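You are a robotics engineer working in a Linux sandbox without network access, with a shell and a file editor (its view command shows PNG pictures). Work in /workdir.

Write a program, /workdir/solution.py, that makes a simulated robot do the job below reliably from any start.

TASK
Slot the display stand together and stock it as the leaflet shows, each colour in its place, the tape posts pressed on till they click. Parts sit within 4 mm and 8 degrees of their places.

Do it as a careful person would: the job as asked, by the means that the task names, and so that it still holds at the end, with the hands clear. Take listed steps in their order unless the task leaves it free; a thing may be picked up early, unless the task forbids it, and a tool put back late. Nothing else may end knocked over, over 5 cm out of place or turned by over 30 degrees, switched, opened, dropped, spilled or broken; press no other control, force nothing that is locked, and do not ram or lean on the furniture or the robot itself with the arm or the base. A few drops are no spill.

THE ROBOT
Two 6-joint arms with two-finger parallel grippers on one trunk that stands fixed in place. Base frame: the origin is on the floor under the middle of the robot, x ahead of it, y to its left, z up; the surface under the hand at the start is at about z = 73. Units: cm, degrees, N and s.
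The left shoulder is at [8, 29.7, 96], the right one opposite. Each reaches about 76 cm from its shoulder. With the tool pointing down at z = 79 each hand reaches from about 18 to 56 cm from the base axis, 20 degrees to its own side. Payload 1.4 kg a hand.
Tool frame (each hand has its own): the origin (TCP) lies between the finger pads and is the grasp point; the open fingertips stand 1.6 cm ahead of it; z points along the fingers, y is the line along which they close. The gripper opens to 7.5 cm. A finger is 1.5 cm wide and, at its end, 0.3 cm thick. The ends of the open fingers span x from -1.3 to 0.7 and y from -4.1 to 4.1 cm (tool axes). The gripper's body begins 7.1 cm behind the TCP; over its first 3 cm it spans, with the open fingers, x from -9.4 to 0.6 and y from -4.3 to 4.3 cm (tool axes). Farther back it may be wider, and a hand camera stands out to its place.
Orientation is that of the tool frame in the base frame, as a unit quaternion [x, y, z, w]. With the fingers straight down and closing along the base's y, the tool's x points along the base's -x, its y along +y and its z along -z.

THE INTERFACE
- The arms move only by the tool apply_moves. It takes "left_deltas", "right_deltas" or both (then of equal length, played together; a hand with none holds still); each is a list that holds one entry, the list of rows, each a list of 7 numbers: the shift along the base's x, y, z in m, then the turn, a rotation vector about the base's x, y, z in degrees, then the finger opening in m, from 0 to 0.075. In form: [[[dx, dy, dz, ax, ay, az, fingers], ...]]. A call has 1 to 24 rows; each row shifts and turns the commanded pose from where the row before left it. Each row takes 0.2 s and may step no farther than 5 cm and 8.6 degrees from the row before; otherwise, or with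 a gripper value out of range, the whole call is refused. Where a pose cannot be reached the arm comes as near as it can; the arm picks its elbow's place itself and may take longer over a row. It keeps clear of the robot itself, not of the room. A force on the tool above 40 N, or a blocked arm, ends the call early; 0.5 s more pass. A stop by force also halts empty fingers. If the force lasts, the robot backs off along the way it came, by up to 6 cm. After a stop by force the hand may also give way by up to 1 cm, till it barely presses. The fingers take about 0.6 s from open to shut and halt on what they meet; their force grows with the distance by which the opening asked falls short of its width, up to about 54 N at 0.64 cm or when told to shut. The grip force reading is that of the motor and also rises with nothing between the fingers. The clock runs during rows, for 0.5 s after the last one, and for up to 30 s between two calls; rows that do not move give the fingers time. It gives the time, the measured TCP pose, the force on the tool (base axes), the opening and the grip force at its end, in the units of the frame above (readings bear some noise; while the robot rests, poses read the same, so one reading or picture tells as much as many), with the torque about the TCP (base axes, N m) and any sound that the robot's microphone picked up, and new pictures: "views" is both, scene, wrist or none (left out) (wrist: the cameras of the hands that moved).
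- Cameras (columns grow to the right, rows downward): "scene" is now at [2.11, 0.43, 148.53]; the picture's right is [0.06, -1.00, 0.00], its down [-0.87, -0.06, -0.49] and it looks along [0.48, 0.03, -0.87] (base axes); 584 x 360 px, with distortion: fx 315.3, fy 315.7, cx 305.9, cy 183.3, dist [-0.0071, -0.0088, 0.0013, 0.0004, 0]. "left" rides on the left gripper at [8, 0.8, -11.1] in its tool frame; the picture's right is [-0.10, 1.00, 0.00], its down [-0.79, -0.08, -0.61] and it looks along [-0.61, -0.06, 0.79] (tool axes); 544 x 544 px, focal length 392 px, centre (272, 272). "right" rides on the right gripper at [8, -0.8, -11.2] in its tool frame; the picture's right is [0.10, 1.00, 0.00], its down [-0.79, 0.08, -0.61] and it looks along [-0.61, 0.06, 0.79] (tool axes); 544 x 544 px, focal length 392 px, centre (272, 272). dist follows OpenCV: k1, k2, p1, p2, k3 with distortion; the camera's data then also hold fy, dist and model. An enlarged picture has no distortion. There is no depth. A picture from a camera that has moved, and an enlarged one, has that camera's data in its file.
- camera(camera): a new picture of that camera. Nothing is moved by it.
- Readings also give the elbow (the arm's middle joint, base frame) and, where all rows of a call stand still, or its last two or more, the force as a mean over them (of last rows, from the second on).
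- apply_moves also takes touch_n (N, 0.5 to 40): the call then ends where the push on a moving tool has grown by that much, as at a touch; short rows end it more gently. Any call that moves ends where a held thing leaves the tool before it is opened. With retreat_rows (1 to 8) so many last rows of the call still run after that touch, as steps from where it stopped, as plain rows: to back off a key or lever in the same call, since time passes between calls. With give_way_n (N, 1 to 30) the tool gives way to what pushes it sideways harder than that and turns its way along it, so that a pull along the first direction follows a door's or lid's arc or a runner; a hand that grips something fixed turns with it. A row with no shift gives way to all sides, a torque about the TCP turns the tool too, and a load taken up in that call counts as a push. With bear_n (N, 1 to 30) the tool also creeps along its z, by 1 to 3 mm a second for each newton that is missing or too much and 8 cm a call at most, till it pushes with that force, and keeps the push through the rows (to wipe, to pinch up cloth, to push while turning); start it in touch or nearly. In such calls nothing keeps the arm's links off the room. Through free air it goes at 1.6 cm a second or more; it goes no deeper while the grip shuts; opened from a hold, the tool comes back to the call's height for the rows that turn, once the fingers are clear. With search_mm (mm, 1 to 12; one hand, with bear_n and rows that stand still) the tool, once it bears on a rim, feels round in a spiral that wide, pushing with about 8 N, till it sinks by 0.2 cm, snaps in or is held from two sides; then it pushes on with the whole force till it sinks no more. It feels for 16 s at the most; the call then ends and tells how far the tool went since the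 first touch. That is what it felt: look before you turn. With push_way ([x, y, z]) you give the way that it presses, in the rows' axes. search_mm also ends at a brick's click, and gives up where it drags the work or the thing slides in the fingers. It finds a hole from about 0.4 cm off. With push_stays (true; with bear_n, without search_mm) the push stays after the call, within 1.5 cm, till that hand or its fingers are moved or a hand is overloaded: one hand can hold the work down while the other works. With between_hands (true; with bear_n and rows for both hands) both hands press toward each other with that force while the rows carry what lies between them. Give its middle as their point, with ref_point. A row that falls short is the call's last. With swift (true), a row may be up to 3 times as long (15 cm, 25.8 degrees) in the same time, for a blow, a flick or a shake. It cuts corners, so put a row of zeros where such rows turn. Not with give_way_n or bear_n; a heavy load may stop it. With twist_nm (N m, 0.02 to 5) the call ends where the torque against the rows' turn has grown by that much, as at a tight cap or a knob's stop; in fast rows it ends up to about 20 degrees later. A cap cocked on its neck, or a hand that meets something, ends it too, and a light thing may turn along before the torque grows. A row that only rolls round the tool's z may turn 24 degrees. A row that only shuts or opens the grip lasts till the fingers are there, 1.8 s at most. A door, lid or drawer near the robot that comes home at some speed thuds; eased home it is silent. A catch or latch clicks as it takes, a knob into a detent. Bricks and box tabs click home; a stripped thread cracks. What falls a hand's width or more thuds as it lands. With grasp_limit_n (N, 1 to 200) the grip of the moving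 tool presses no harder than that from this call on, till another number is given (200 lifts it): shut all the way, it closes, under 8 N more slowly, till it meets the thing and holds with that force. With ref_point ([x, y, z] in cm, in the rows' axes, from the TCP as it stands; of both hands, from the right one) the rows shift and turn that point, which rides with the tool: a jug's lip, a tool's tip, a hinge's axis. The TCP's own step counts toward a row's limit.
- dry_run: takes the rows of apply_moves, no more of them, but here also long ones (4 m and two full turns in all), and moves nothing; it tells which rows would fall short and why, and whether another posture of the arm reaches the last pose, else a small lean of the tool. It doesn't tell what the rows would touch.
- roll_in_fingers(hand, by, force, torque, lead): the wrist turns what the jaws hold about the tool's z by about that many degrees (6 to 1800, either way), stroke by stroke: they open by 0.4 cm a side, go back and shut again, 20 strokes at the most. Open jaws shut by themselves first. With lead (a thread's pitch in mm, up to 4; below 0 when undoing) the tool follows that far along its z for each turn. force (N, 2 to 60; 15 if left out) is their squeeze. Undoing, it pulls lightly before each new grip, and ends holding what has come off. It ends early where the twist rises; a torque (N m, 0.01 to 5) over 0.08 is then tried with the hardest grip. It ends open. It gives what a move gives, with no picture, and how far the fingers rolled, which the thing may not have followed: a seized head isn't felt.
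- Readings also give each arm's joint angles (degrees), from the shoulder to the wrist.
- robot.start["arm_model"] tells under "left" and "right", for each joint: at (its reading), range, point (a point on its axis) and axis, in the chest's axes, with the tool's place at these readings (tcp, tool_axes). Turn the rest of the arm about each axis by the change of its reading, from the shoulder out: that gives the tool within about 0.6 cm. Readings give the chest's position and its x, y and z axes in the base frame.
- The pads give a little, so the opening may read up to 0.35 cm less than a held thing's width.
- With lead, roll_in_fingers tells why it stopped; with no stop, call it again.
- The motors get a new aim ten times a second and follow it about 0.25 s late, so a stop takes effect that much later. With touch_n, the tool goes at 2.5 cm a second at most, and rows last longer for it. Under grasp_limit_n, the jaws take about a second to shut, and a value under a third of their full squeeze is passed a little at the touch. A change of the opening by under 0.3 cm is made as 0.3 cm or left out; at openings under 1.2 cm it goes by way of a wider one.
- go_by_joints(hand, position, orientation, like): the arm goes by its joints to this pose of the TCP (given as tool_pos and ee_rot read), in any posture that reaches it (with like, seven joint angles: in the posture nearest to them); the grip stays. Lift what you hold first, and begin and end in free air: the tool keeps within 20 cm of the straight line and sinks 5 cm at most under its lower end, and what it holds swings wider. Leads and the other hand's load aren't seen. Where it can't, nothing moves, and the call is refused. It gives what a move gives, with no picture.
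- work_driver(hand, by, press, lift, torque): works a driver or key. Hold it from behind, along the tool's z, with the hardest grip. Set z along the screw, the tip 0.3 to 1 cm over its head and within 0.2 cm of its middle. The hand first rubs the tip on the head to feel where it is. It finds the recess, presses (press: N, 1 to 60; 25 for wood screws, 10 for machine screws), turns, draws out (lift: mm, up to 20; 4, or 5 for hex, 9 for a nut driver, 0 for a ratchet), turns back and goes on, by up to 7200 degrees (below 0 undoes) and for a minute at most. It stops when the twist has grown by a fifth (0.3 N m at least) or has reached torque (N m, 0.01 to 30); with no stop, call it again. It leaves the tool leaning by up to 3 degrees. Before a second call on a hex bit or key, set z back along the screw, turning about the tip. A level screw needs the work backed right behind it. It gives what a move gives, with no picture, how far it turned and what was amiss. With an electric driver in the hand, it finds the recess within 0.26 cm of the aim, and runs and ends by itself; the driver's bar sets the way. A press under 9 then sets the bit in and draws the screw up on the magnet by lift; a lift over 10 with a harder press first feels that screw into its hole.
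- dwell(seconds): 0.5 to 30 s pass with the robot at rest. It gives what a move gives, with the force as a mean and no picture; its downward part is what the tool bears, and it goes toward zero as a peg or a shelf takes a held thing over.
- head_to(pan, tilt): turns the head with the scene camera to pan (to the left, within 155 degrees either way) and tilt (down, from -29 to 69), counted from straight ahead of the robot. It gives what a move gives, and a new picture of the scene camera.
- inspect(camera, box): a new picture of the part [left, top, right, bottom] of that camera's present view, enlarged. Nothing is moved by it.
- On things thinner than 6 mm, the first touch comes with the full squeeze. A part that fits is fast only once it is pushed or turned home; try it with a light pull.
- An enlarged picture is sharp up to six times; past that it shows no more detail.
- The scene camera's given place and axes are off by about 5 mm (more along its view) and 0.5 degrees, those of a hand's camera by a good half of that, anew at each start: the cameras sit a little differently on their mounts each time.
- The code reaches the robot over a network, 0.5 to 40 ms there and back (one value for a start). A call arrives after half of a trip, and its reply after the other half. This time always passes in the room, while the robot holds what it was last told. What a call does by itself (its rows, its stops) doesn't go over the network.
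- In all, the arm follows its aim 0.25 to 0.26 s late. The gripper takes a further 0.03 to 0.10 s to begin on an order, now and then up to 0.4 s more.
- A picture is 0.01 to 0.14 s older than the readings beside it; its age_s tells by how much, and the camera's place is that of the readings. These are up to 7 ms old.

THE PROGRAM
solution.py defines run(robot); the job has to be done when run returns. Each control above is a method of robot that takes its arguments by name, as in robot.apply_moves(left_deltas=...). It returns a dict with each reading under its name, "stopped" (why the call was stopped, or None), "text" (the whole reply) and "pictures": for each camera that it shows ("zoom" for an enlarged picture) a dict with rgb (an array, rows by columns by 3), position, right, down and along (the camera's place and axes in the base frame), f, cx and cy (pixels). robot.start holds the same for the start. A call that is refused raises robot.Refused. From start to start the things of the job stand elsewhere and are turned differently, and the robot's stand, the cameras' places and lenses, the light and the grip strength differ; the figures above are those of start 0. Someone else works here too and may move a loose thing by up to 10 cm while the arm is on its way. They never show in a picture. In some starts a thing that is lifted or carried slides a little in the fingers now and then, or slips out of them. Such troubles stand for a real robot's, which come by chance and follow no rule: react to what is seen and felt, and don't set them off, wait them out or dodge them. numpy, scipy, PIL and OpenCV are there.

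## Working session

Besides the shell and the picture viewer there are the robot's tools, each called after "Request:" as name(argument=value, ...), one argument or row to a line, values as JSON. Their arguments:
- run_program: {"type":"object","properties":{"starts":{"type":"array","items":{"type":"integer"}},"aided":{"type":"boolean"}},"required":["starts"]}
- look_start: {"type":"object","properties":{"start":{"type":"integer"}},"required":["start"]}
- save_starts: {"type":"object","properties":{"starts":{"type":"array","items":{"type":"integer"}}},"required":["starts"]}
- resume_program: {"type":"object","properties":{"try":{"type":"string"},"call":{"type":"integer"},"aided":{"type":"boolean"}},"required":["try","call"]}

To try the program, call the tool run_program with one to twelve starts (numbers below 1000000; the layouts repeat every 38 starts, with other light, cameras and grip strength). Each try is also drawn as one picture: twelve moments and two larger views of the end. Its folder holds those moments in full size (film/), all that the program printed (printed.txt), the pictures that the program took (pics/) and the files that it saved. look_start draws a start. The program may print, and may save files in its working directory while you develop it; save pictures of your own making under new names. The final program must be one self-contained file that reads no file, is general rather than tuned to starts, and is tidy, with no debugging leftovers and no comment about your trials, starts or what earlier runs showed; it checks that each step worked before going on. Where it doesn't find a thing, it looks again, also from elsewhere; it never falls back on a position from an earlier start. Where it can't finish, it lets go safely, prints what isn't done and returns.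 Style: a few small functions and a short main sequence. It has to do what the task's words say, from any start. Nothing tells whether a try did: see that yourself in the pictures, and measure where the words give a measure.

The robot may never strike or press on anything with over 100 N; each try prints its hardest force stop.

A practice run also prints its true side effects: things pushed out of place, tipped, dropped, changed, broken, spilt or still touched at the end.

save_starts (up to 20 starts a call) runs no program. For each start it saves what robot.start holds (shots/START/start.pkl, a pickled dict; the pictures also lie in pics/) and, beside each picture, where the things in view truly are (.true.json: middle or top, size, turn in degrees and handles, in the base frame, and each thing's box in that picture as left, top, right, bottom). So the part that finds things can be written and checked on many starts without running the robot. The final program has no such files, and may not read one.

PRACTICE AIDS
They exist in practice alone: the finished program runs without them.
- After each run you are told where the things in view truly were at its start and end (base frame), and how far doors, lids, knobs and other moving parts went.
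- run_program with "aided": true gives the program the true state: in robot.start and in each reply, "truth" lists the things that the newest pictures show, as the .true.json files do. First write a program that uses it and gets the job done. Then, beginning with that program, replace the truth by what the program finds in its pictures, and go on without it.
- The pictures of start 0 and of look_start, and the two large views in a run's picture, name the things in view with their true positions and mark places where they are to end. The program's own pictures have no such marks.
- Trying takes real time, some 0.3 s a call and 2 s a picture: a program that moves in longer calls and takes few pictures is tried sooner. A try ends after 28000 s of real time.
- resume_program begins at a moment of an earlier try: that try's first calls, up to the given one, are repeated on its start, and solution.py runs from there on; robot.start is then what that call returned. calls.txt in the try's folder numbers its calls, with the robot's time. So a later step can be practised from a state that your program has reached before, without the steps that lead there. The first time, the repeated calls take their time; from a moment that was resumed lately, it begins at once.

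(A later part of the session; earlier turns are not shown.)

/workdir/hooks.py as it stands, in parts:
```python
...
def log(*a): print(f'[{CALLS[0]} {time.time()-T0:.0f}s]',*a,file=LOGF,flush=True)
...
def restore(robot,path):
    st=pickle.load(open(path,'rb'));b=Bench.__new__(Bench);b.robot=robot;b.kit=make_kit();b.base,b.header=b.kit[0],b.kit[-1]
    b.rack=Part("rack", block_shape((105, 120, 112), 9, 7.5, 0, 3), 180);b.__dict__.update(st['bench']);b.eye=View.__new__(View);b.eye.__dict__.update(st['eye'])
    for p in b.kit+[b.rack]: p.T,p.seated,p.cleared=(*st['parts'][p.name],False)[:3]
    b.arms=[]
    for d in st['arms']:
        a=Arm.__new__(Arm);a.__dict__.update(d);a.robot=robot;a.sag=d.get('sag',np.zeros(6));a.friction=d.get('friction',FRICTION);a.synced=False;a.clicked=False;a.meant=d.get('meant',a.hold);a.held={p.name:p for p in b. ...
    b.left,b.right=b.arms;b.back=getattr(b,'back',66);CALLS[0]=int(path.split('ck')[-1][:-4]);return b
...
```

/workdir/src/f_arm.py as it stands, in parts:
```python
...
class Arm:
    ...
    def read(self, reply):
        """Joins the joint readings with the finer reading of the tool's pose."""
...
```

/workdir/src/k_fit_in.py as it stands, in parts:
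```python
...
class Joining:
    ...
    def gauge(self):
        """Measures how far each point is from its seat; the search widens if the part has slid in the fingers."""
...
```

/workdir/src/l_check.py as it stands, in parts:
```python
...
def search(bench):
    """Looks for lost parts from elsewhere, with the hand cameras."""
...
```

View /workdir/o.png

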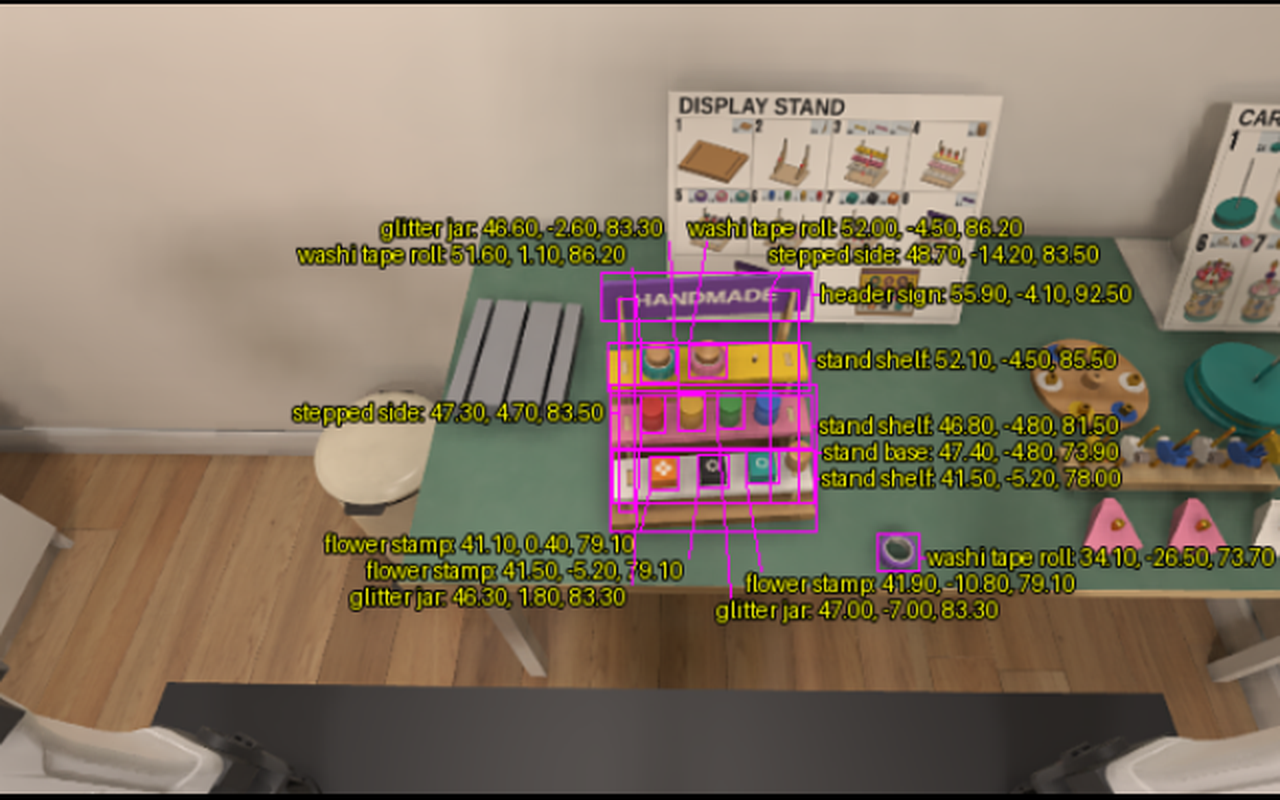

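```bash
cd /workdir; cat t37.py | head -20; cat > t45.py <<'E'
__name__='x';exec(open('/workdir/t37.py').read())
for c in (37,60,133,158,180,211):
    b=restore(None,f'/workdir/runs/055_start213/ck{c}.pkl')
    print(c,[(p.name,p.T[:3,3].round(1).tolist(),round(float(np.degrees(np.arctan2(p.T[1,0],p.T[0,0]))))) for p in b.kit if p.name in('white shelf','middle post')])
E
python3 t45.py; awk -F'[][ ]' '$2>=157 && $2<=212' runs/055_start213/log.txt | cut -c1-170
```

```text
__name__='x';exec(open('/workdir/t32.py').read())
import re
def first_views(run):
    cks=sorted(glob.glob(f'{run}/ck*.pkl'),key=lambda s:int(re.findall(r'\d+',s)[-1]))
    if not cks: return None,None
    b=restore(None,cks[0]);vs=[]
    for n in range(4,20):
        f=f'{run}/pics/{n:03d}_zoom.png'
        if not os.path.exists(f): break
        vs.append(View(load(f),b.gain));vs[-1].T=b.eye.T
    return b,vs
if 'go' in sys.argv:
  ims=[]
  for run in sorted(glob.glob('/workdir/runs/04[1357]_*')+glob.glob('/workdir/runs/050_*')+glob.glob('/workdir/runs/038_*')):
    b,vs=first_views(run)
    if not vs: continue
    top=from_above(vs,TABLE);pickle.dump(top.astype(np.float32),open('/tmp/w/top_'+os.path.basename(run)+'.pkl','wb'))
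37 [('white shelf', [53.5, -30.8, 73.0], -4), ('middle post', [40.4, -23.7, 73.0], 0)]
60 [('white shelf', [53.5, -30.8, 73.0], -4), ('middle post', [40.4, -23.7, 73.0], 0)]
133 [('white shelf', [53.5, -30.8, 73.0], -4), ('middle post', [40.4, -23.7, 73.0], 0)]
158 [('white shelf', [53.5, -30.8, 73.0], -4), ('middle post', [40.4, -23.7, 73.0], 0)]
180 [('white shelf', [53.9, -29.8, 73.0], -4), ('middle post', [38.8, -29.8, 73.0], 5)]
211 [('white shelf', [48.3, -29.3, 73.0], -4), ('middle post', [38.8, -29.8, 73.0], 5)]
[158 202s]   fit31 refit_stand 0.2s m=1.00 m0=1.00 n=745 [-0.   -0.    0.    0.    0.   -0.01]
[158 205s] look 8s stock 0.00
[158 208s] > set_aside middle post
[158 209s] > pick middle post
[159 210s]   route right [[40.0, -23.0, 79.0]] 0.1s
[161 212s]   fit32 sight 0.1s m=0.84 m0=0.60 n=966 [-0.04  0.21 -0.09 -0.08  0.59  0.05]
[161 212s]   fit33 look_at 0.0s m=0.91 m0=0.91 n=128 [-0.   -0.01  0.01  0.    0.    0.  ]
[162 212s] < reach 1 [-0.03 -0.1  -0.11 -0.67 -0.17  0.16]
[163 213s] < reach 1 [-0.12  0.08 -0.15 -0.02  0.16  0.12]
[165 214s] < pick right worth 1.08 lean 10 width 2.64
[165 215s]   route right [[38.0, -30.0, 80.0]] 0.2s
[168 219s]   fit34 sight 0.4s m=0.79 m0=0.95 n=579 [ 0.06 -0.16 -0.03 -0.21  0.09  0.13]
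[170 221s] < reach 2 [-0.17 -0.13  0.04 -0.09  0.17 -0.15]
[174 223s]   route right [[15.0, -54.0, 98.0]] 0.3s
[180 227s]   fit35 refit_stand 0.1s m=1.00 m0=1.00 n=745 [0. 0. 0. 0. 0. 0.]
[180 229s] look 7s white shelf [0.4 1.  0.3] middle post [ 0.5 -0.3  0. ] stock 0.00
[180 232s] > draw_base
[180 232s] > pinch_base
[181 233s]   route right [[51.0, -16.0, 79.0]] 0.2s
[184 235s]   fit36 sight 0.1s m=0.74 m0=1.00 n=380 [ 0.15  0.1  -0.02 -0.18 -0.26 -0.11]
[184 235s]   fit37 look_at 0.0s m=1.00 m0=1.00 n=118 [-0.01 -0.01  0.02  0.    0.    0.03]
[196 246s]   route right [[15.0, -54.0, 98.0]] 0.1s
[202 248s]   fit38 refit_stand 0.2s m=0.99 m0=0.99 n=590 [ 0.34 -0.25  0.    0.    0.   -1.04]
[211 254s] look 9s base [ 0.3 -0.2 -1. ] white shelf [-5.6  0.4  0. ] stock 0.00
[211 256s] > mount right side
[211 256s] > pick right side
[212 257s]   route left [[53.0, 21.0, 85.0]] 0.1s
```

```bash
cd /workdir; cat > t46.py <<'E'
import glob,re,numpy as np
rows=[]
for f in sorted(glob.glob('runs/05[0-9]_*/log.txt')+glob.glob('runs/04[3-9]_*/log.txt')):
    part=None;first=False
    for l in open(f):
        m=re.search(r'> pick (.*)',l)
        if m: part=m[1];first=True
        m=re.search(r'< gauge.*rot \[(.*?)\] slid \[(.*?)\]',l)
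        if m and first:
            first=False;r=np.array(m[1].split(),float);s=np.array(m[2].split(),float);rows.append((f.split('/')[1],part,r,s))
import collections
by=collections.defaultdict(list)
for r in rows: by[r[1].split()[-1]].append(r)
for k,v in by.items():
    R=np.array([x[2] for x in v]);S=np.array([x[3] for x in v]);print(k,len(v),'rot sd',R.std(0).round(1),'slid med',np.median(S,0),'sd',S.std(0).round(2))
    for x in v:
        if abs(x[2]).max()>5 or abs(x[3]-np.median(S,0)).max()>0.7: print('   ',x)
E
python3 t46.py; grep -n "slid" hooks.py | cut -c1-400
```

```text
side 129 rot sd [0.5 2.3 0.5] slid med [ 0.1  0.1 -0.2] sd [0.16 0.17 2.15]
    ('043_start10', 'right side', array([ 0.3, -3.4, -0.2]), array([ 0. , -0.1, -1.1]))
    ('043_start11', 'right side', array([ 0.3,  1.7, -0.6]), array([0.1, 0.1, 3.9]))
    ('043_start13', 'right side', array([ 0.4,  3.8, -0.7]), array([0.2, 0.8, 6.4]))
    ('043_start15', 'left side', array([0.1, 5.3, 0.1]), array([0.1, 0.5, 6.6]))
    ('043_start9', 'right side', array([-0.4, -3.1, -0.4]), array([-0. , -0.1, -1.4]))
    ('045_start26', 'right side', array([ 0.3,  1.3, -1.1]), array([0.3, 0.2, 3.4]))
    ('047_start36', 'left side', array([ 1.1, -2. , -0.5]), array([0.4, 0.1, 0.7]))
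    ('050_start68', 'right side', array([ 0.2,  0.2, -0.8]), array([0.1, 0.2, 2.4]))
    ('052_start128', 'left side', array([-1.2, 12.2, -0.6]), array([ 0.5,  0.8, 14.1]))
    ('052_start51', 'left side', array([-0.5,  6.2, -0.4]), array([0.4, 0.7, 8.9]))
    ('052_start72', 'left side', array([ 0.1,  1. , -0.2]), array([0.1, 0.1, 3.3]))
    ('052_start75', 'right side', array([-1.3, 11.6, -0.1]), array([-0.3,  0.2, 11.2]))
    ('052_start75', 'left side', array([ 0.1, -0.7, -0. ]), array([0.2, 0.1, 1.8]))
    ('052_start81', 'left side', array([ 0.6, -2.9,  0.2]), array([ 0.1,  0.1, -1. ]))
    ('055_start210', 'right side', array([-0.7,  2.9, -0.6]), array([0.6, 0.5, 5.1]))
    ('055_start212', 'right side', array([-0.1,  2.8, -0.1]), array([0.3, 0.3, 5.1]))
    ('055_start215', 'left side', array([0.1, 0.9, 0.7]), array([0.3, 0.1, 2.5]))
shelf 187 rot sd [0.4 0.5 0.3] slid med [0.1 0.  0.1] sd [0.13 0.1  0.25]
    ('045_start26', 'pink shelf', array([ 0.8, -0.5, -0.1]), array([-0.4,  0.1, -0.7]))
    ('047_start25', 'yellow shelf', array([ 0.4,  0.4, -0. ]), array([0.3, 0. , 0.9]))
    ('047_start26', 'pink shelf', array([-0.1, -0.5, -0.1]), array([0.2, 0.5, 0.8]))
    ('052_start128', 'yellow shelf', array([ 0.2,  0.4, -0.1]), array([ 0.5, -0. ,  0.9]))
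post 179 rot sd [0.6 0.6 0.3] slid med [0.  0.  0.2] sd [0.15 0.12 0.45]
    ('043_start11', 'middle post', array([-0.9, -1.4, -0.1]), array([ 0.5,  0.1, -1.4]))
    ('043_start12', 'right post', array([-4. ,  2.6, -0.4]), array([0.4, 0.3, 4. ]))
    ('045_start23', 'right post', array([-0.5,  0.4,  0.4]), array([1. , 0.3, 1.3]))
    ('050_start59', 'middle post', array([-0.2, -0.4, -0.7]), array([ 0.3, -0. , -0.6]))
    ('050_start65', 'left post', array([-1.4, -2.2, -0.6]), array([-0. ,  0.1, -0.7]))
    ('051_start60', 'right post', array([-0.1, -0.7,  0.1]), array([ 0.1,  0.2, -0.7]))
    ('052_start50', 'middle post', array([-0.8,  1.3, -0. ]), array([-0.1, -0.1,  1.4]))
    ('055_start211', 'left post', array([ 0.2, -1.3, -0.9]), array([ 0.5,  0. , -1.2]))
roll 176 rot sd [0.6 0.5 0.3] slid med [0. 0. 0.] sd [0.14 0.1  0.63]
    ('045_start25', 'teal roll', array([-0.9, -0.9,  0. ]), array([-0.1,  0.1, -0.8]))
    ('045_start26', 'purple roll', array([-1.5,  1.3,  0.1]), array([-0.1, -0. ,  0.9]))
    ('050_start46', 'pink roll', array([ 0.3,  0.6, -0.5]), array([0.4, 0.3, 0.8]))
    ('051_start48', 'teal roll', array([ 0. ,  0. , -0.1]), array([0.4, 0.2, 0.8]))
    ('051_start60', 'pink roll', array([-3.6, -1.3,  0.2]), array([-0.2,  0.1, -4.5]))
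    ('051_start60', 'purple roll', array([-1.5, -1.2,  0.1]), array([-0.1,  0. , -1.9]))
    ('052_start128', 'pink roll', array([ 0.1, -1.2, -0.1]), array([ 0.1,  0. , -2. ]))
    ('052_start51', 'pink roll', array([-1.6,  0.9, -0.1]), array([-0. ,  0.1,  1. ]))
    ('055_start212', 'pink roll', array([-3.1, -0.4, -0.1]), array([ 0. ,  0.1, -3.5]))
    ('055_start215', 'teal roll', array([-2.7,  2.9,  0.1]), array([-0. , -0.2,  3.6]))
jar 231 rot sd [0.8 0.5 0.4] slid med [0.  0.  0.6] sd [0.2  0.12 0.41]
    ('043_start11', 'red jar', array([-0.1,  0.3,  0.6]), array([-0.1,  0.1,  1.3]))
    ('043_start11', 'gold jar', array([-1.1,  0.4, -0.8]), array([0.8, 0.2, 0.9]))
    ('043_start13', 'red jar', array([-1.7,  1.5, -0.1]), array([ 0.1, -0. ,  1.3]))
    ('045_start17', 'blue jar', array([ 0.5, -0.7,  0.5]), array([-1.1, -0.2, -1. ]))
    ('045_start23', 'blue jar', array([ 0.6,  0.4, -0.8]), array([ 0. , -0.1, -0.4]))
    ('045_start26', 'gold jar', array([ 0.4, -0.2,  0.6]), array([-1.5, -0.4, -1.4]))
    ('045_start33', 'gold jar', array([-1.4,  1.7,  0.5]), array([0.9, 0. , 1.6]))
    ('047_start33', 'gold jar', array([-1.3,  2.1,  0.3]), array([-0.1,  0. ,  1.3]))
    ('047_start35', 'green jar', array([ 0.1,  1.2, -0.5]), array([ 0. , -0.2,  1.4]))
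    ('050_start40', 'gold jar', array([-1. ,  1. ,  0.1]), array([0.3, 0.2, 1.5]))
    ('050_start41', 'gold jar', array([ 1.4, -0.3, -0.3]), array([ 0. , -0.1, -0.4]))
    ('050_start57', 'blue jar', array([-1.2, -0.5,  0.7]), array([ 0.4,  0. , -0.3]))
    ('051_start114', 'red jar', array([-1.9,  1. ,  0.1]), array([0.3, 0.1, 1.4]))
    ('051_start114', 'blue jar', array([ 0. , -0.6,  0.4]), array([ 0.3, -0. , -0.3]))
    ('051_start42', 'red jar', array([-1.8,  0.5,  0.4]), array([0.3, 0.1, 1.6]))
    ('052_start51', 'green jar', array([-1. ,  0.7,  0.2]), array([-0. ,  0.2,  1.7]))
    ('052_start51', 'blue jar', array([0.2, 1.1, 0.1]), array([-0.2, -0.1,  1.9]))
    ('053_start60', 'red jar', array([-0.2, -0.4, -0. ]), array([ 0. , -0.1, -0.2]))
    ('055_start210', 'red jar', array([-0.2,  1.4, -0. ]), array([0.1, 0.2, 1.3]))
    ('055_start211', 'red jar', array([-0.4,  1. , -0.3]), array([-0.1, -0. ,  1.3]))
    ('055_start213', 'blue jar', array([-0.3, -0. , -0.2]), array([ 0.1,  0. , -0.2]))
    ('055_start215', 'gold jar', array([ 0.6,  0.4, -0.7]), array([-0.2,  0. , -0.3]))
stamp 174 rot sd [1.1 0.9 0.9] slid med [ 0.   0.2 -0.9] sd [0.13 0.17 0.72]
    ('043_start13', 'orange stamp', array([-0.2,  1.8,  0.6]), array([-0.1, -0.1,  2.3]))
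    ('043_start16', 'teal stamp', array([-0.1, -2.1,  0.7]), array([ 0.1,  0.1, -2.4]))
    ('045_start20', 'orange stamp', array([ 2.1, -0.5,  1.4]), array([-0.3,  0.3, -1.6]))
    ('045_start20', 'black stamp', array([-0.3,  1.2, -1.1]), array([-0.1, -0. ,  0.5]))
    ('045_start20', 'teal stamp', array([2.9, 3.7, 0.4]), array([-0.1,  0.6,  2.3]))
    ('045_start23', 'teal stamp', array([0.5, 0.8, 1.3]), array([-0.2,  0. ,  0.2]))
    ('045_start24', 'black stamp', array([-0.9,  0.5, -1.1]), array([-0. , -0. , -0.1]))
    ('045_start24', 'teal stamp', array([ 0.5, -0.9,  0.2]), array([-0.5,  0.2, -2.1]))
    ('045_start33', 'orange stamp', array([ 0.2, -2.1,  0.4]), array([ 0. ,  0.3, -1.6]))
    ('045_start33', 'teal stamp', array([ 1.1, -2.1,  1.1]), array([-0.1,  0.1, -1.8]))
    ('047_start18', 'orange stamp', array([ 1.2, -1.6,  0.6]), array([-0. ,  0.2, -2. ]))
    ('047_start18', 'teal stamp', array([ 0.5, -1.2,  0. ]), array([-0.1,  0.3, -1.6]))
    ('047_start33', 'teal stamp', array([ 1.4, -1.8,  0.1]), array([-0.1,  0. , -2.1]))
    ('047_start36', 'teal stamp', array([ 1. , -2.1, -0.6]), array([ 0.1,  0.4, -2. ]))
    ('050_start59', 'teal stamp', array([-1.1, -0.3,  1.5]), array([0.4, 0.2, 0.7]))
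    ('051_start114', 'black stamp', array([-1.2,  0.6, -2. ]), array([ 0. , -0.1,  0.2]))
    ('051_start48', 'black stamp', array([ 0.1, -2. , -1.8]), array([-0.1,  0.1, -1.8]))
    ('051_start84', 'teal stamp', array([-0.3, -3. ,  1.5]), array([ 0.4,  0.2, -2.9]))
    ('052_start50', 'orange stamp', array([-0.2,  2.9,  0.1]), array([-0.2, -0.1,  2.6]))
    ('052_start54', 'teal stamp', array([ 0.9, -2.3,  0.9]), array([ 0.1, -0. , -2.1]))
    ('052_start72', 'teal stamp', array([ 1.9, -1.4,  0.8]), array([ 0. ,  0.3, -1.7]))
    ('053_start53', 'orange stamp', array([ 0.3, -0.3,  1.6]), array([-0.1,  0.2, -0. ]))
    ('053_start53', 'teal stamp', array([-2.3,  0.8, -0.1]), array([-0.1,  0.2, -0.1]))
    ('053_start54', 'teal stamp', array([ 1.4, -1.7,  0.8]), array([ 0.2,  0.2, -1.6]))
    ('053_start54', 'teal stamp', array([-1.9,  0.5, -1.4]), array([-0.2,  0.1,  0.1]))
    ('053_start60', 'orange stamp', array([ 2.7, -0.9,  0.3]), array([-0.1,  0.2, -1.7]))
    ('053_start60', 'teal stamp', array([ 1. , -1.8, -0. ]), array([-0.1,  0.2, -1.9]))
    ('055_start210', 'black stamp', array([-0.5,  0.7, -0.9]), array([-0. , -0.1, -0. ]))
    ('055_start211', 'black stamp', array([-1.3, -0. , -1. ]), array([-0. , -0.1, -0.1]))
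    ('055_start211', 'teal stamp', array([-1. , -3.1, -0.3]), array([-0.2, -0. , -2.8]))
    ('055_start213', 'orange stamp', array([ 1.5, -0.6,  0.8]), array([-0.2,  0.2, -1.7]))
    ('055_start214', 'orange stamp', array([ 0.2, -1.6, -1. ]), array([-0. ,  0.1, -1.6]))
    ('055_start214', 'teal stamp', array([ 1.6, -1.7,  1.2]), array([-0.1,  0.2, -2.3]))
    ('055_start215', 'black stamp', array([-0.5,  0.6, -0.9]), array([-0.1,  0.1, -0.1]))
    ('055_start215', 'teal stamp', array([-0. , -0.7,  0.5]), array([ 0.1,  0.2, -1.6]))
    ('055_start216', 'orange stamp', array([ 1.3, -1.1, -0. ]), array([-0.2,  0.2, -1.9]))
header 56 rot sd [1.3 0.6 0.4] slid med [ 0.1 -0.1  0.3] sd [0.25 0.2  1.41]
    ('043_start11', 'header', array([ 7. , -2.1,  0.1]), array([-0.2, -0.2,  8. ]))
    ('045_start20', 'header', array([1.9, 0.9, 0.8]), array([0.2, 0. , 1.4]))
    ('050_start39', 'header', array([ 7. , -0.1,  0.6]), array([ 0.1, -0.1,  6.9]))
    ('051_start60', 'header', array([ 0.5, -0.2,  0.5]), array([-0. ,  0. ,  1.1]))
    ('052_start128', 'header', array([ 0.5, -0.6,  0.4]), array([-0.4, -0.1, -0.5]))
    ('052_start51', 'header', array([ 1. , -0.4,  0.9]), array([ 0.2,  0. , -0.5]))
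    ('053_start54', 'header', array([ 0.4, -1.4,  1.2]), array([ 0.5, -0.5,  1.2]))
    ('055_start210', 'header', array([ 0.2, -0.4,  0.2]), array([1.3, 0.3, 0.6]))
    ('055_start213', 'header', array([ 0.3, -0.9, -0.2]), array([ 0.1, -0.3,  1.2]))
    ('055_start215', 'header', array([ 0.6, -0.5,  0.6]), array([-0.2,  0. ,  1.6]))
54:    P=j.arm.hand()@j.arm.hold;return f"#{LAST['fit'][0]} m{LAST['fit'][1].match():.2f} {r.round(2).tolist()} rot {gap(j.bench.base.T@j.part.seat,P)[3:].round(1)} slid {gap(np.eye(4),j.arm.hold@inv(j.arm.meant))[[0,2,4]].round(1)} "+' '.join(f"{h.name}{gap(j.bench.base.T@h.seat,h.T)[[2,3,4]].round(1)}" for h in set(j.hosts) if h.kind!='base')
```

```bash
cd /workdir; cat src/g_room.py; cat src/f_arm.py
```

```text
# ---------------------------------------------------------------- keeping clear

FINGER_BALLS = np.array([(0.4, 1.45, 0.15), (-0.8, 1.45, 0.15), (0.3, 0.1, 0.26), (-0.8, 0.1, 0.26), (-1.9, 0.1, 0.26),
                         (0.15, -1.3, 0.4), (-1.4, -1.3, 0.4), (-2.9, -1.3, 0.4), (-0.3, -2.8, 0.8), (-2, -2.8, 0.8),
                         (-3.8, -2.8, 0.8), (-0.8, -4.8, 1.3), (-3, -4.8, 1.3), (-5.4, -5, 1.3), (-8, -6.2, 1.3)])
BODY_BALLS = np.array([(x, y, -8.3, 2.0) for x in (-1.4, -4.4, -7.4) for y in (-2.6, 0, 2.6)]
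                      + [(-4.4, 0, -12, 3.5), (-4.4, 0, -16.6, 3.8), (1.5, 0, -12.3, 1.5), (4.5, 0, -12.3, 1.3),
                         (8.3, 0, -12.2, 2.6)])


def arm_balls(side, q, width):
    """Balls (x, y, z, radius) that fill the forearm and the hand."""
    T, joints, _ = chain(side, q)
    x, z, radius = FINGER_BALLS.T
    hand = np.concatenate([np.c_[x, s * (width / 2 + radius), z, radius] for s in (-1, 1)] + [BODY_BALLS])
    links = np.r_[np.linspace(joints[2], joints[3], 5), joints[4:5]]
    return np.r_[np.c_[apply(T, hand[:, :3]), hand[:, 3]], np.c_[links, np.full(len(links), 4.5)]]


def off_robot(balls):
    """The least gap between these balls and the robot's deck and shoulder columns, less a margin."""
    x, y, z = balls[:, 0], abs(balls[:, 1]), balls[:, 2]
    gaps = [np.linalg.norm(out.clip(0), axis=1) + out.max(1).clip(max=0) - balls[:, 3]
            for out in (np.c_[x - 17, y - 44, z - 85.7], np.c_[np.hypot(x - 6, y - 30) - 6.5, z - 112])]
    return np.min(gaps) - np.clip(0.7 * np.min(gaps), 0, 1.5)


class Room:
    """Distances to bodies, to balls and to the clutter, a list of (map of distances over GRID, height)."""

    def __init__(self, bodies, clutter, balls=()):
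        solids = [(inv(T), np.array(box[0]), np.array(box[1]), False) for shape, T in bodies for box in shape.boxes]
        solids += [(inv(T), np.array([x - r, y - r, low]), np.array([x + r, y + r, high]), True)
                   for shape, T in bodies for x, y, r, low, high in shape.rounds]
        into, low, high, self.round = map(np.array, zip(*solids))
        self.turn, self.shift, self.half = into[:, :3, :3], into[:, :3, 3] - (low + high) / 2, (high - low) / 2
        self.clutter, self.balls = clutter, balls

    def distances(self, points):
        if len(points) > 1000:
            return np.concatenate([self.distances(some) for some in np.array_split(points, len(points) // 500)])
        local = points @ self.turn.transpose(0, 2, 1) + self.shift[:, None]
        out = abs(local) - self.half[:, None]
        out[self.round, :, :2] = 0.707 * (np.linalg.norm(local[self.round, :, :2], axis=2) - self.half[self.round, :1])[..., None]
        nearest = (np.linalg.norm(out.clip(0), axis=2) + out.max(2).clip(max=0)).min(0)
        for distance, top in self.clutter:
            nearest = np.minimum(nearest, np.hypot(distance[cells(points)], (points[:, 2] - top).clip(0)))
        if len(self.balls):
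            nearest = np.minimum(nearest, (cdist(points, self.balls[:, :3]) - self.balls[:, 3]).min(1))
        return nearest

    def clearance(self, side, q, width, carried=None):
        """The least gap between the room and the arm with the points (tool axes) that it carries."""
        balls = arm_balls(side, q, width)
        free = min((balls[:, 2] - balls[:, 3])[balls[:, 3] > 0.5].min() - TABLE, off_robot(balls[:-6]))
        if carried is not None:
            balls = np.r_[balls, np.c_[apply(chain(side, q)[0], carried), np.zeros(len(carried))]]
        return min(free, (self.distances(balls[:, :3]) - balls[:, 3]).min())


def leg(side, a, b, step):
    """Joint angles on the way from a to b, about step (cm) apart."""
    count = int(max(np.linalg.norm(jacobian(side, (a + b) / 2)[:3] @ (b - a)), 0.4 * abs(b - a).max()) / step) + 1
    return np.linspace(a, b, count + 1)[1:]


def waypoints(side, start, goal):
    """Postures that a way may lead through: above both ends, drawn back from them, and scattered between them."""
    poses = []
    for T in (chain(side, start)[0], chain(side, goal)[0]):
        back = unit(np.r_[[6, 30 * side] - T[:2, 3], 0])
        poses += [shifted(T, up * Z + pull * back) for up, pull in itertools.product((1.5, 4, 8, 13), (0, 3, 7, 15))]
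    for share in RNG.uniform(-0.2, 1.2, 120).clip(0, 1):
        poses.append(shifted(chain(side, start + share * (goal - start))[0], RNG.uniform([-16, -14, 0], [6, 14, 20])))
    return [q for q, spare in (joints_for(side, T) for T in poses) if spare > 3]


def route(arm, start, goal, room):
    """The corners of a short way, in joint angles, that keeps clear of the room; None if none was found."""
    carried = apply(arm.hold, arm.held.shape.rows[::3, 0]) if arm.held else None
    ends = [(chain(arm.side, q)[0][:3, 3], room.clearance(arm.side, q, arm.width, carried)) for q in (start, goal)]

    def shortfall(postures):
        worst = 0.0
        for q in postures:
            T = chain(arm.side, q)[0]
            wanted = min(3.0, *(free + 0.25 * np.linalg.norm(T[:3, 3] - p) for p, free in ends))
            low = 0 if carried is None else TABLE + 1 - apply(T, carried)[:, 2].min()
            if (worst := max(worst, low, wanted - room.clearance(arm.side, q, arm.width, carried))) > 2:
                return np.inf
        return worst

    nodes = np.array([start, goal] + [q for q in waypoints(arm.side, start, goal) if shortfall([q]) < 0.5])
    places = np.array([chain(arm.side, q)[0][:3, 3] for q in nodes])
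    cost = 5 + np.maximum(np.linalg.norm(places[:, None] - places, axis=2), 0.4 * abs(nodes[:, None] - nodes).max(2))
    known = np.full(cost.shape, -1.0)
    for count in itertools.count():
        costs, before = dijkstra(np.where((known < 0) & (count > 1500), np.inf, cost + 60 * known.clip(0)), False, 1, True)
        if costs[0] == np.inf:
            return None
        way = [0]
        while way[-1] != 1:
            way.append(before[way[-1]])
        if (known[way[:-1], way[1:]] >= 0).all():
            return list(nodes[way[1:]])
        for a, b in zip(way, way[1:]):
            if known[a, b] < 0:
                known[a, b] = known[b, a] = shortfall(RNG.permutation(leg(arm.side, nodes[a], nodes[b], 2.0)))
# ---------------------------------------------------------------- one arm, its hand and its camera

FINGER_END = np.array([-0.2, 0, 1.6])
RUN_UP = np.array([0.3, 0, -0.8, 0, 0, 0])  # the best way to come to rest: from above and from the front
FRICTION = np.array([0.35, 1.35, 0.8, 0.8, 0.85, 0.75])  # degrees by which a moving joint trails its command
PLAY = np.diag([0.13, 0.13, 0.13, 0.3, 0.3, 0.3]) ** 2  # what the learnt offsets leave unexplained


class Trouble(Exception):
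    """A step went otherwise than planned and has to be begun again."""


def corners(low, high):
    return np.array([(x, y, z) for x in (low[0], high[0]) for y in (low[1], high[1]) for z in (low[2], high[2])], float)


def hand_hulls(width):
    """Convex pieces of the gripper, in tool axes."""
    cuts = [corners((back, 0, z), (0.6, thick, z)) for back, thick, z in
            ((-0.95, 0.33, 1.62), (-3.3, 0.8, -1.2), (-6.3, 2.7, -4.4), (-9.4, 2.7, -7))]
    fingers = [(np.r_[a, b] + Y * width / 2) * [1, s, 1] for a, b in zip(cuts, cuts[1:]) for s in (-1, 1)]
    return fingers + [corners((-9.4, -6, -9), (0.7, 6, -6.6))]


class Arm:
    """Steers by joint angles, since friction and give act joint by joint, and learns how far the readings are off."""

    def __init__(self, robot, side):
        self.robot, self.side, self.name = robot, side, "left" if side > 0 else "right"
        self.sag, self.friction = np.zeros(6), FRICTION.copy()
        self.offsets, self.local = np.zeros(15), np.eye(4)
        self.unsure = np.diag([0.7, 0.7, 0.7, 1.2, 1.2, 1.2, 0.2, 0.2, 0.2, 0.5, 0.5, 0.5, 0.6, 0.6, 0.3]) ** 2
        self.opening, self.gain, self.wrench, self.held, self.hold = 7.5, 1.0, np.zeros(6), None, None
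        self.clicked, self.meant = False, None
        self.read(robot.start)
        self.aim, self.synced = self.q, False
        self.mount = inv(chain(side, self.q)[0]) @ View(robot.start["pictures"][self.name]).T

    def read(self, reply):
        """Joins the joint readings with the finer reading of the tool's pose."""
        q = np.delete(reply[self.name + "_joint angles"], 2)
        T = pose(reply[self.name + "_tool_pos"], Rotation.from_quat(reply[self.name + "_ee_rot"]).as_matrix())
        weight = np.array([60, 60, 60, 14, 14, 14.0])
        J = jacobian(self.side, q) * weight[:, None]
        self.q = q + np.linalg.solve(J.T @ J + 200 * np.eye(6), J.T @ (gap(chain(self.side, q)[0], T) * weight))
        self.width = reply[self.name + "_grip_width"]
        self.clicked |= any(line.startswith("heard") and ("snap" in line or "click" in line) for line in reply["text"].split("\n"))

    def effect(self, q):
        """How the offsets (of the joints, the tool and the shoulder) move the tool."""
        return np.c_[jacobian(self.side, q), np.kron(np.eye(2), chain(self.side, q)[0][:3, :3]), np.eye(6)[:, :3]]

    def hand(self, q=None):
        """Where the tool truly is, as far as is known."""
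        q = self.q if q is None else q
        T = chain(self.side, q)[0]
        return twist(self.effect(q) @ self.offsets, T[:3, 3]) @ T @ self.local

    def load(self):
        """What the hand holds, as a list of bodies."""
        return [(self.held.shape, self.hand() @ self.hold)] if self.held else []

    def clamped(self, hold):
        """The nearest hold that the pads allow: against the one that was meant, the part can only slide between them."""
        return twist(gap(np.eye(4), hold @ inv(self.meant)) * [1, 0, 1, 0, 1, 0], np.zeros(3)) @ self.meant

    def joints(self, T):
        q, spare = joints_for(self.side, T)
        for _ in range(2):
            q, spare = joints_for(self.side, T @ inv(self.hand(q)) @ chain(self.side, q)[0])
        if spare < -12:
            raise Trouble("out of reach")
        return q.clip(LOWEST, HIGHEST)

    def bend(self, q, wrench=np.zeros(6)):
        """How far the command must lead the joints to carry the load and to bring this force (N) and torque (N cm) to bear."""
        load = np.r_[0, 0, self.held.weight if self.held else 0, 0, 0, 0]
        return np.degrees(jacobian(self.side, q).T @ ((wrench + load) * np.repeat([np.degrees(1), 1], 3)) / 100 / STIFFNESS)

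    def lead(self, ways):
        """How far the command must lead joints that turn these ways (-1 to 1)."""
        return self.sag + ways * self.friction

    def aims(self, path, bends):
        """Commands that lead along a path of joint angles, ahead of it by the joints' friction."""
        path = np.r_[[self.q], path]
        ways = np.r_[path[1:2] - path[:1], np.diff(path, axis=0)] * (len(path) - 1)
        aims = (path + self.lead(np.sign(ways) * (abs(ways) > 0.1)) + bends).clip(LOWEST, HIGHEST)
        return np.r_[aims, aims[-1:]]

    def rows(self, aims):
        poses = [chain(self.side, q)[0] for q in np.r_[[self.aim], aims]]
        self.aim = aims[-1]
        return [[*(gap(A, B) * [0.01, 0.01, 0.01, 1, 1, 1]), self.opening / 100] for A, B in zip(poses, poses[1:])]

    def play(self, aims):
        """Sends joint commands, with as many rows between them as the limits of a row ask for."""
        dense = []
        for a, b in zip(np.r_[[self.aim], aims], aims):
            step = gap(chain(self.side, a)[0], chain(self.side, b)[0])
            count = int(max(np.linalg.norm(step[:3]) / 4, np.linalg.norm(step[3:]) / 7.5)) + 1
            dense += list(np.linspace(a, b, count + 1)[1:])
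        for first in range(0, len(dense), 24):
            try:
                reply = self.robot.apply_moves(**{self.name + "_deltas": [self.rows(dense[first:first + 24])]})
                self.read(reply)
                stop = reply["stopped"] or self.name + " hand out of reach" in reply["text"] and "out of reach"
            except self.robot.Refused as refusal:
                stop = str(refusal)
            if stop:
                self.aim, self.synced = self.q, False
                raise Trouble(stop)

    def follow(self, path, learn=True):
        """Goes along a path through free air, and learns the friction from where it ends."""
        start, self.wrench = self.q, np.zeros(6)
        way = path[-1] - (path[-2] if len(path) > 1 else start)
        self.play(self.aims(path, [self.bend(q) for q in np.r_[[start], path]]))
        ways = np.sign(way) * (abs(way) * len(path) > 0.1) * learn
        most = np.where((self.q - start) * ways > 0.25, 0.7, 0.2) * abs(ways)
        missing = (0.6 * (path[-1] - self.q)).clip(-most, most)
        self.sag = self.sag + 0.6 * missing
        self.friction = (self.friction + 0.4 * missing * ways).clip(0.65 * FRICTION, 1.35 * FRICTION)

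    def push(self, T, forces=(), rows=4, sway=()):
        """Works in touch: goes toward T, ever ready to sink, and brings forces to bear, each given with its point.

        Then come the further forces of sway, a list for each row.
        """
        down = np.linalg.solve(jacobian(self.side, self.q), np.r_[-Z, 0, 0, 0])
        lag = self.lead((down / 0.3).clip(-1, 1))
        goal, wrench = self.joints(T), self.wrench_of(forces)
        steps = list(zip(np.linspace(self.q, goal, rows + 1), np.linspace(self.wrench, wrench, rows + 1)))[1:]
        steps += [(goal, wrench + self.wrench_of(more)) for more in list(sway) + [()]]
        self.wrench = wrench
        self.play(np.clip([q + lag + self.bend(q, load) for q, load in steps], LOWEST, HIGHEST))

    def wrench_of(self, forces):
        return sum((np.r_[force, np.cross(point - self.hand()[:3, 3], force)] for point, force in forces), np.zeros(6))

    def poise(self, T, point, scale, tries=16):
        """Comes to rest just over T, where a dip leads point (tool axes) to its place; scale weighs the miss.

        Each try is a run-up with all joints, so that friction is alike each time.
        """
        target, self.wrench = apply(T, point), np.zeros(6)
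        way = self.dip_line(target)[0]
        goal = self.joints(shifted(T, -0.45 * way))
        J = jacobian(self.side, goal)
        ways = np.array(min(itertools.product((-1, 1), (1,), *[(-1, 1)] * 4),
                            key=lambda ways: np.linalg.norm((J @ ways - RUN_UP) * [1, 1, 0.5, 0.1, 0.1, 0.1])))
        for count in range(tries):
            aims = [goal - ways + self.lead(-ways)] * 2 + list(np.linspace(goal - ways, goal, 5) + self.lead(ways))
            self.play(np.clip(aims + aims[-1:] + self.bend(goal), LOWEST, HIGHEST))
            self.sag = self.sag + (goal - self.q).clip(-0.8, 0.8) / min(count + 1.2, 3)
            miss = apply(self.hand(), point) - target
            if np.linalg.norm((miss + miss[2] * way) @ scale) < 1 + count / 8:
                break

    def dip_line(self, place):
        """How a place on the hand moves, and how far the shoulder turns, for each cm that the shoulder alone lowers it."""
        _, joints, axes = chain(self.side, self.q)
        way = np.cross(axes[1], place - joints[1])
        return way / -way[2], np.degrees(1 / -way[2])

    def dip(self, T, point, depth):
        """Lowers point (tool axes) to depth under its place at T, with the shoulder alone, which keeps it on a known line."""
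        aims = np.tile((self.aim + self.q + self.sag + self.bend(self.q)) / 2, (5, 1))
        for count in range(3):
            place = apply(self.hand(), point)
            height = place[2] - apply(T, point)[2]
            if height > 0.08 or not count:
                aims[:, 1] = self.aim[1] + np.array([0, 1, 2, 3, 3]) / 3 * (height + depth) * self.dip_line(place)[1]
                self.play(aims.clip(LOWEST, HIGHEST))

    def line(self, T, step):
        start = self.hand()
        way = gap(start, T)
        count = int(max(np.linalg.norm(way[:3]) / step, np.linalg.norm(way[3:]) / (3 * step))) + 1
        return np.array([self.joints(twist(way * (k + 1) / count, start[:3, 3]) @ start) for k in range(count)])

    def go(self, T, step=0.8, learn=True):
        """Moves the tool straight to T, by step (cm) in each row."""
        self.follow(self.line(T, step), learn)

    def reach(self, T, within=0.2):
        """Goes to T and makes up for what friction has left of the way."""
        for count in range(7):
            self.go(T)
            if np.linalg.norm(gap(self.hand(), T) * [1, 1, 0.7, 0.1, 0.1, 0.1]) < within * (1 + count / 4):
                return
        raise Trouble("the hand is held up")

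    def jump(self, T):
        """Sets the commanded pose outright, since it isn't known at the start or after a stop."""
        with contextlib.suppress(self.robot.Refused):
            q, turned = joints_for(self.side, T)[0], Rotation.from_matrix(T[:3, :3]).as_quat()
            self.read(self.robot.go_by_joints(hand=self.name, position=T[:3, 3], orientation=turned, like=np.insert(q, 2, 0)))
            self.aim, self.sag, self.synced = q, np.zeros(6), True

    def grip(self, opening):
        self.opening = opening
        self.play(np.array([self.aim] * 3))

    def home(self):
        return pose([15, 54 * self.side, 98], pointing(70 * self.side, 10))

    def view(self, focus=None):
        """A picture of the hand camera with the gripper masked; enlarged round the points of focus."""
        T = self.hand()
        if focus is None:
            view = View(self.robot.camera(camera=self.name)["pictures"][self.name], self.gain)
        else:
            view = View(self.robot.inspect(camera=self.name, box=self.box_round(focus))["pictures"]["zoom"], self.gain)
        view.T = T @ self.mount
        self.mask(view)
        return view

    def mask(self, view):
        for hull in hand_hulls(self.width + 0.15 * bool(self.held)):
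            view.cover(apply(self.hand(), hull), int(view.f / 130))

    def box_round(self, points):
        local = apply(inv(self.hand() @ self.mount), points)
        pixels = (272 + 392 * local[:, :2] / local[:, 2:].clip(2)).clip(0, 544)
        half = np.clip(np.ptp(pixels, axis=0).max() / 2 + 32, 60, 272)
        middle = ((pixels.min(0) + pixels.max(0)) / 2).clip(half, 544 - half)
        return [int(v) for v in (*(middle - half), *(middle + half))]

    def doubt(self, slack=0.0):
        """How far the hand may be from where the readings put it, against things known to within slack (cm)."""
        A = self.effect(self.q)
        return 1.3 * np.linalg.cholesky(A @ self.unsure @ A.T + PLAY + np.diag(slack * np.repeat([1, 2], 3)) ** 2)

    def sight(self, views, bodies):
        """Tells from things whose places are known where the hand truly is, and learns the offsets from it."""
        T, A = self.hand(), self.effect(self.q)
        play, match = locate(views, bodies, T[:3, 3], self.doubt())
        if match < 0.7:
            play, match = max((play, match), locate(views, bodies, T[:3, 3], self.doubt(0.6)), key=lambda found: found[1])
        if match < 0.45:
            return False
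        true, self.local = inv(play.motion()) @ T, np.eye(4)
        gain = self.unsure @ A.T @ np.linalg.inv(A @ self.unsure @ A.T + PLAY + play.spread)
        self.offsets = self.offsets + gain @ gap(self.hand(), true)
        self.unsure = self.unsure - gain @ A @ self.unsure + 0.02 ** 2 * np.eye(15)
        self.local = inv(self.hand()) @ true
        for view in views:
            view.T = true @ self.mount
        return True

    def find_fingertips(self):
        """Sets the camera's place on the hand right by the open fingertips. Needs a plain background."""
        tips = np.array([(0.5, s * (self.width / 2 + 0.2), 1.55) for s in (-1, 1)])
        view, rays = self.view(apply(self.hand(), tips)), []
        view.T = self.mount
        for tip in tips:
            pixels = view.pixels(tip) + np.dstack(np.meshgrid(*[np.arange(-25, 25, 0.25) * view.f / 392] * 2))
            light = view.sample(view.rgb.max(2), pixels)
            dark = np.percentile(light[-40:], 8)
            finger = (light < dark + 0.4 * (np.median(light[:40]) - dark)).astype(np.uint8)
            labels = cv2.connectedComponents(cv2.morphologyEx(finger, cv2.MORPH_OPEN, np.ones((5, 5))))[1]
            row, column = np.nonzero(labels == np.bincount(labels[-1], labels[-1] > 0).argmax())
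            end = pixels[row, column][row <= row.min() + 8].mean(0)
            rays.append(self.mount[:3, :3] @ unit(np.r_[(end - view.centre) / view.f, 1]))
        reach, miss = np.linalg.lstsq(np.c_[-rays[0], rays[1]], tips[1] - tips[0], rcond=None)[:2]
        place = tips.mean(0) - (reach[:, None] * rays).mean(0)
        if miss[0] > 0.12 ** 2 or np.linalg.norm(place - self.mount[:3, 3]) > 1.1:
            return False
        self.mount = pose(place, self.mount[:3, :3])
        return True
```

```bash
cd /workdir; grep -h "\] look " runs/05[0-5]_*/log.txt runs/04[3-9]_*/log.txt | python3 -c "
import sys,re,numpy as np,collections
c=collections.Counter();small=collections.Counter()
for l in sys.stdin:
    for m in re.finditer(r'([a-z]+ ?[a-z]*) \[([-\d. ]+)\]',l.split('look',1)[1]):
        v=np.array(m[2].split(),float);d=np.hypot(*v[:2]);k=m[1].split()[-1]
        if k=='found': continue
        (c if d>2.5 else small)[k,'%d'%min(d,2) if d<=2.5 else 'big']+=1
print(sorted(c.items()),sorted(small.items()))"; awk -F'[][ ]' '$2>=228 && $2<=250' runs/051_start60/log.txt | cut -c1-140 | tail -14; sed -n 1,135p src/c_fit.py
```

```text
[(('base', 'big'), 6), (('jar', 'big'), 12), (('post', 'big'), 7), (('roll', 'big'), 4), (('shelf', 'big'), 13), (('stamp', 'big'), 2)] [(('base', '0'), 69), (('base', '1'), 1), (('header', '0'), 10), (('jar', '0'), 31), (('jar', '1'), 1), (('post', '0'), 6), (('post', '1'), 2), (('roll', '0'), 13), (('shelf', '0'), 14), (('shelf', '1'), 9), (('shelf', '2'), 3), (('side', '0'), 2), (('stamp', '0'), 25)]
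[231 358s] look 10s stock 0.00
[231 358s] > mount white shelf
[231 359s] > pick white shelf
[232 361s]   route right [[30.0, -32.0, 91.0], [46.0, -20.0, 77.0]] 1.7s
[235 365s]   fit42 sight 0.7s m=0.97 m0=0.81 n=459 [-0.07  0.17 -0.13 -0.34  0.33  0.16]
[235 365s]   fit43 look_at 0.2s m=1.00 m0=1.00 n=198 [ 0.01 -0.   -0.01  0.    0.    0.03]
[237 366s] < reach 2 [-0.18 -0.1  -0.13 -0.01  0.39 -0.08]
[239 367s] < reach 2 [ 0.02 -0.08 -0.03  0.11  0.03 -0.16]
[241 370s] STOP apply_moves stopped in row 13 (right hand): the held thing left the tool; the commanded pose is now the measured one
[241 370s] ! pick Trouble stopped in row 13 (right hand): the held thing left the tool; the commanded pose is now the measured one
[241 370s] ! mount Trouble stopped in row 13 (right hand): the held thing left the tool; the commanded pose is now the measured one
[241 370s] > back_off
[243 371s]   route right [[33.0, -33.0, 87.0], [15.0, -54.0, 98.0]] 0.3s
[249 375s]   fit44 refit_stand 0.4s m=0.83 m0=0.98 n=1823 [0.   0.01 0.   0.   0.   0.01] [ 0.03 -0.01 -0.01 -0.02 -0.16  0.  ] [ 0.02 -0.01
# ---------------------------------------------------------------- shapes and their edges

class Shape:
    """Points along a part's edges, with the two faces that meet there, and the solids that fill it."""

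    def __init__(self, colour, spacing):
        self.tint, self.colour, self.spacing = colour, unit(np.array(colour, float)), spacing
        self.rows, self.boxes, self.rounds = np.zeros((0, 4, 3)), [], []

    def edge(self, a, b, face1, face2):
        length = np.linalg.norm(b - a)
        count = max(1, round(length / self.spacing * (1.5 if length < 4 else 1)))
        for share in (np.arange(count) + 0.5) / count:
            self.rows = np.r_[self.rows, [[a + share * (b - a), unit(b - a), face1, face2]]]

    def rim(self, corners, face, hole=False):
        """The border of a flat face, or of a hole in it; the corners run anticlockwise about face."""
        corners = np.array(corners, float)
        for a, b in zip(corners, np.roll(corners, -1, 0)):
            self.edge(a, b, face, unit(np.cross(b - a, face)) * (-1 if hole else 1))

    def plate(self, corners, across):
        """A flat outline, anticlockwise about across, drawn out by that vector."""
        corners, face = np.array(corners, float), unit(across)
        self.rim(corners + across, face)
        self.rim(corners[::-1], -face)
        for a, b, c in zip(np.roll(corners, 1, 0), corners, np.roll(corners, -1, 0)):
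            if np.cross(b - a, c - b) @ face > 0.7 * np.linalg.norm(b - a) * np.linalg.norm(c - b):
                self.edge(b, b + across, unit(np.cross(b - a, face)), unit(np.cross(c - b, face)))

    def block(self, half_x, half_y, low, high):
        self.plate(square(0, 0, half_x, half_y, low), Z * (high - low))
        self.boxes.append([(-half_x, -half_y, low), (half_x, half_y, high)])

    def lathe(self, x, profile):
        """A turned form round an upright axis; the profile's (radius, z) run with the solid on their left."""
        profile = np.array(profile, float)
        faces = unit(np.diff(profile, axis=0)[:, ::-1] * [1, -1])
        for (radius, z), face1, face2 in zip(profile[1:], faces, faces[1:]):
            for angle in np.linspace(0, 360, max(12, round(11 * radius / self.spacing)), endpoint=False):
                plane = np.array([rot(Z, angle) @ X, Z])
                row = [x * X + (radius, z) @ plane, np.cross(Z, plane[0]), face1 @ plane, face2 @ plane]
                self.rows = np.r_[self.rows, [row]]
        self.rounds += [(x, 0, a[0], a[1], b[1]) for a, b in zip(profile, profile[1:]) if a[0] == b[0] and a[1] < b[1]]

    def seen_from(self, eye):
        """Edge points turned to the eye: place, direction, the way into the part, and whether both sides show it."""
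        point, along, face1, face2 = self.rows.transpose(1, 0, 2)
        ray = unit(eye - point)
        shows1, shows2 = (face1 * ray).sum(1), (face2 * ray).sum(1)
        rows = np.c_[point, along, np.where((shows1 > shows2)[:, None], -face2, -face1),
                     np.minimum(shows1, shows2) > 0, face1 + face2][np.maximum(shows1, shows2) > 0.06]
        for x, y, radius, low, high in self.rounds:
            to = eye[:2] - [x, y]
            spread = np.degrees(np.arccos(min(1, radius / np.linalg.norm(to))))
            for out in (rot(Z, s * spread) @ unit(np.r_[to, 0]) for s in (-1, 1)):
                for z in np.linspace(low + 0.15, high - 0.15, round(2 * (high - low) / self.spacing) + 1):
                    rows = np.r_[rows, [np.r_[[x, y, z] + radius * out, Z, -out, 0, out]]]
        return rows

    def hides(self, eye, points):
        ray, hidden = points - eye, np.zeros(len(points), bool)
        ray = np.where(abs(ray) < 1e-9, 1e-9, ray)
        for low, high in self.boxes:
            a, b = (low - eye) / ray, (high - eye) / ray
            hidden |= np.minimum(a, b).max(1).clip(0) < np.maximum(a, b).min(1).clip(max=1)
        for x, y, radius, low, high in self.rounds:
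            off, flat = eye[:2] - [x, y], (ray[:, :2] ** 2).sum(1)
            mid = -(ray[:, :2] @ off) / flat
            half = np.sqrt(np.maximum(mid ** 2 - (off @ off - radius ** 2) / flat, 0))
            a, b = (low - eye[2]) / ray[:, 2], (high - eye[2]) / ray[:, 2]
            hidden |= np.maximum(mid - half, np.minimum(a, b)).clip(0) < np.minimum(mid + half, np.maximum(a, b)).clip(max=1)
        return hidden


def square(x, y, half_x, half_y, z):
    return [(x - half_x, y - half_y, z), (x + half_x, y - half_y, z), (x + half_x, y + half_y, z), (x - half_x, y + half_y, z)]


DECK = Shape((40, 40, 40), 1)  # the robot's own deck, which hides the table's front from a hand camera above it
DECK.boxes = [[(-20, -44, 0), (17, 44, 85.7)]]


# ---------------------------------------------------------------- pictures and fitting

class View:
    """A picture with its camera: T holds the camera's right, down and along axes and its place."""

    def __init__(self, picture, gain=1.0):
        self.f, self.centre = picture["f"], np.array([picture["cx"], picture["cy"]]) - 0.5
        self.rgb = (picture["rgb"] * gain).astype(np.float32)
        if "dist" in picture:
            lens = np.array([[self.f, 0, self.centre[0]], [0, picture["fy"], self.centre[1]], [0, 0, 1]])
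            plain = np.array([[self.f, 0, self.centre[0]], [0, self.f, self.centre[1]], [0, 0, 1]])
            self.rgb = cv2.undistort(self.rgb, lens, picture["dist"], None, plain)
        axes = np.array([picture[k] for k in ("right", "down", "along")]).T
        self.T = pose(picture["position"], Rotation.from_matrix(axes).as_matrix())
        self.smooth = cv2.GaussianBlur(self.rgb, (0, 0), 0.8)
        self.free = np.zeros(self.rgb.shape[:2], np.uint8)
        self.free[3:-3, 3:-3] = 1

    def pixels(self, points):
        local = apply(inv(self.T), points)
        return self.centre + self.f * local[..., :2] / np.maximum(local[..., 2:], 0.5)

    def on_level(self, pixel, z):
        """The point at height z that shows at this pixel."""
        ray = self.T[:3, :3] @ np.r_[(np.asarray(pixel) - self.centre) / self.f, 1]
        return self.T[:3, 3] + ray * (z - self.T[2, 3]) / ray[2]

    def sample(self, image, pixels):
        pixels = pixels.astype(np.float32)
        return cv2.remap(image, pixels[..., 0], pixels[..., 1], cv2.INTER_LINEAR)

    def cover(self, points, margin):
        """Leave out the part of the picture that a convex solid with these corners hides."""
        hull = cv2.convexHull(self.pixels(points).clip(-4000, 4000).astype(np.int32))
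        cv2.fillConvexPoly(self.free, hull, 0)
        cv2.polylines(self.free, [hull], True, 0, 2 * margin)


def visible_edges(view, bodies, others):
    """The bodies' edge points that should show in the view, in base axes, with their colours and bodies' numbers."""
    eye, found = view.T[:3, 3], []
    for number, (shape, T) in enumerate(bodies):
        rows = shape.seen_from(apply(inv(T), eye))
        R = T[:3, :3].T
        found.append(np.c_[apply(T, rows[:, :3]), rows[:, 3:6] @ R, rows[:, 6:9] @ R, rows[:, 9],
                           rows[:, 10:] @ R, np.tile([*shape.colour, number], (len(rows), 1))])
    rows = np.concatenate(found)
    rows = rows[apply(inv(view.T), rows[:, :3])[:, 2] > 3]
    if len(rows):
        rows = rows[view.sample(view.free, view.pixels(rows[None, :, :3]))[0] > 0]
    for shape, T in list(bodies) + list(others) + [(DECK, np.eye(4))]:
        rows = rows[~shape.hides(apply(inv(T), eye), apply(inv(T), rows[:, :3] + 0.06 * rows[:, 10:13]))]
```

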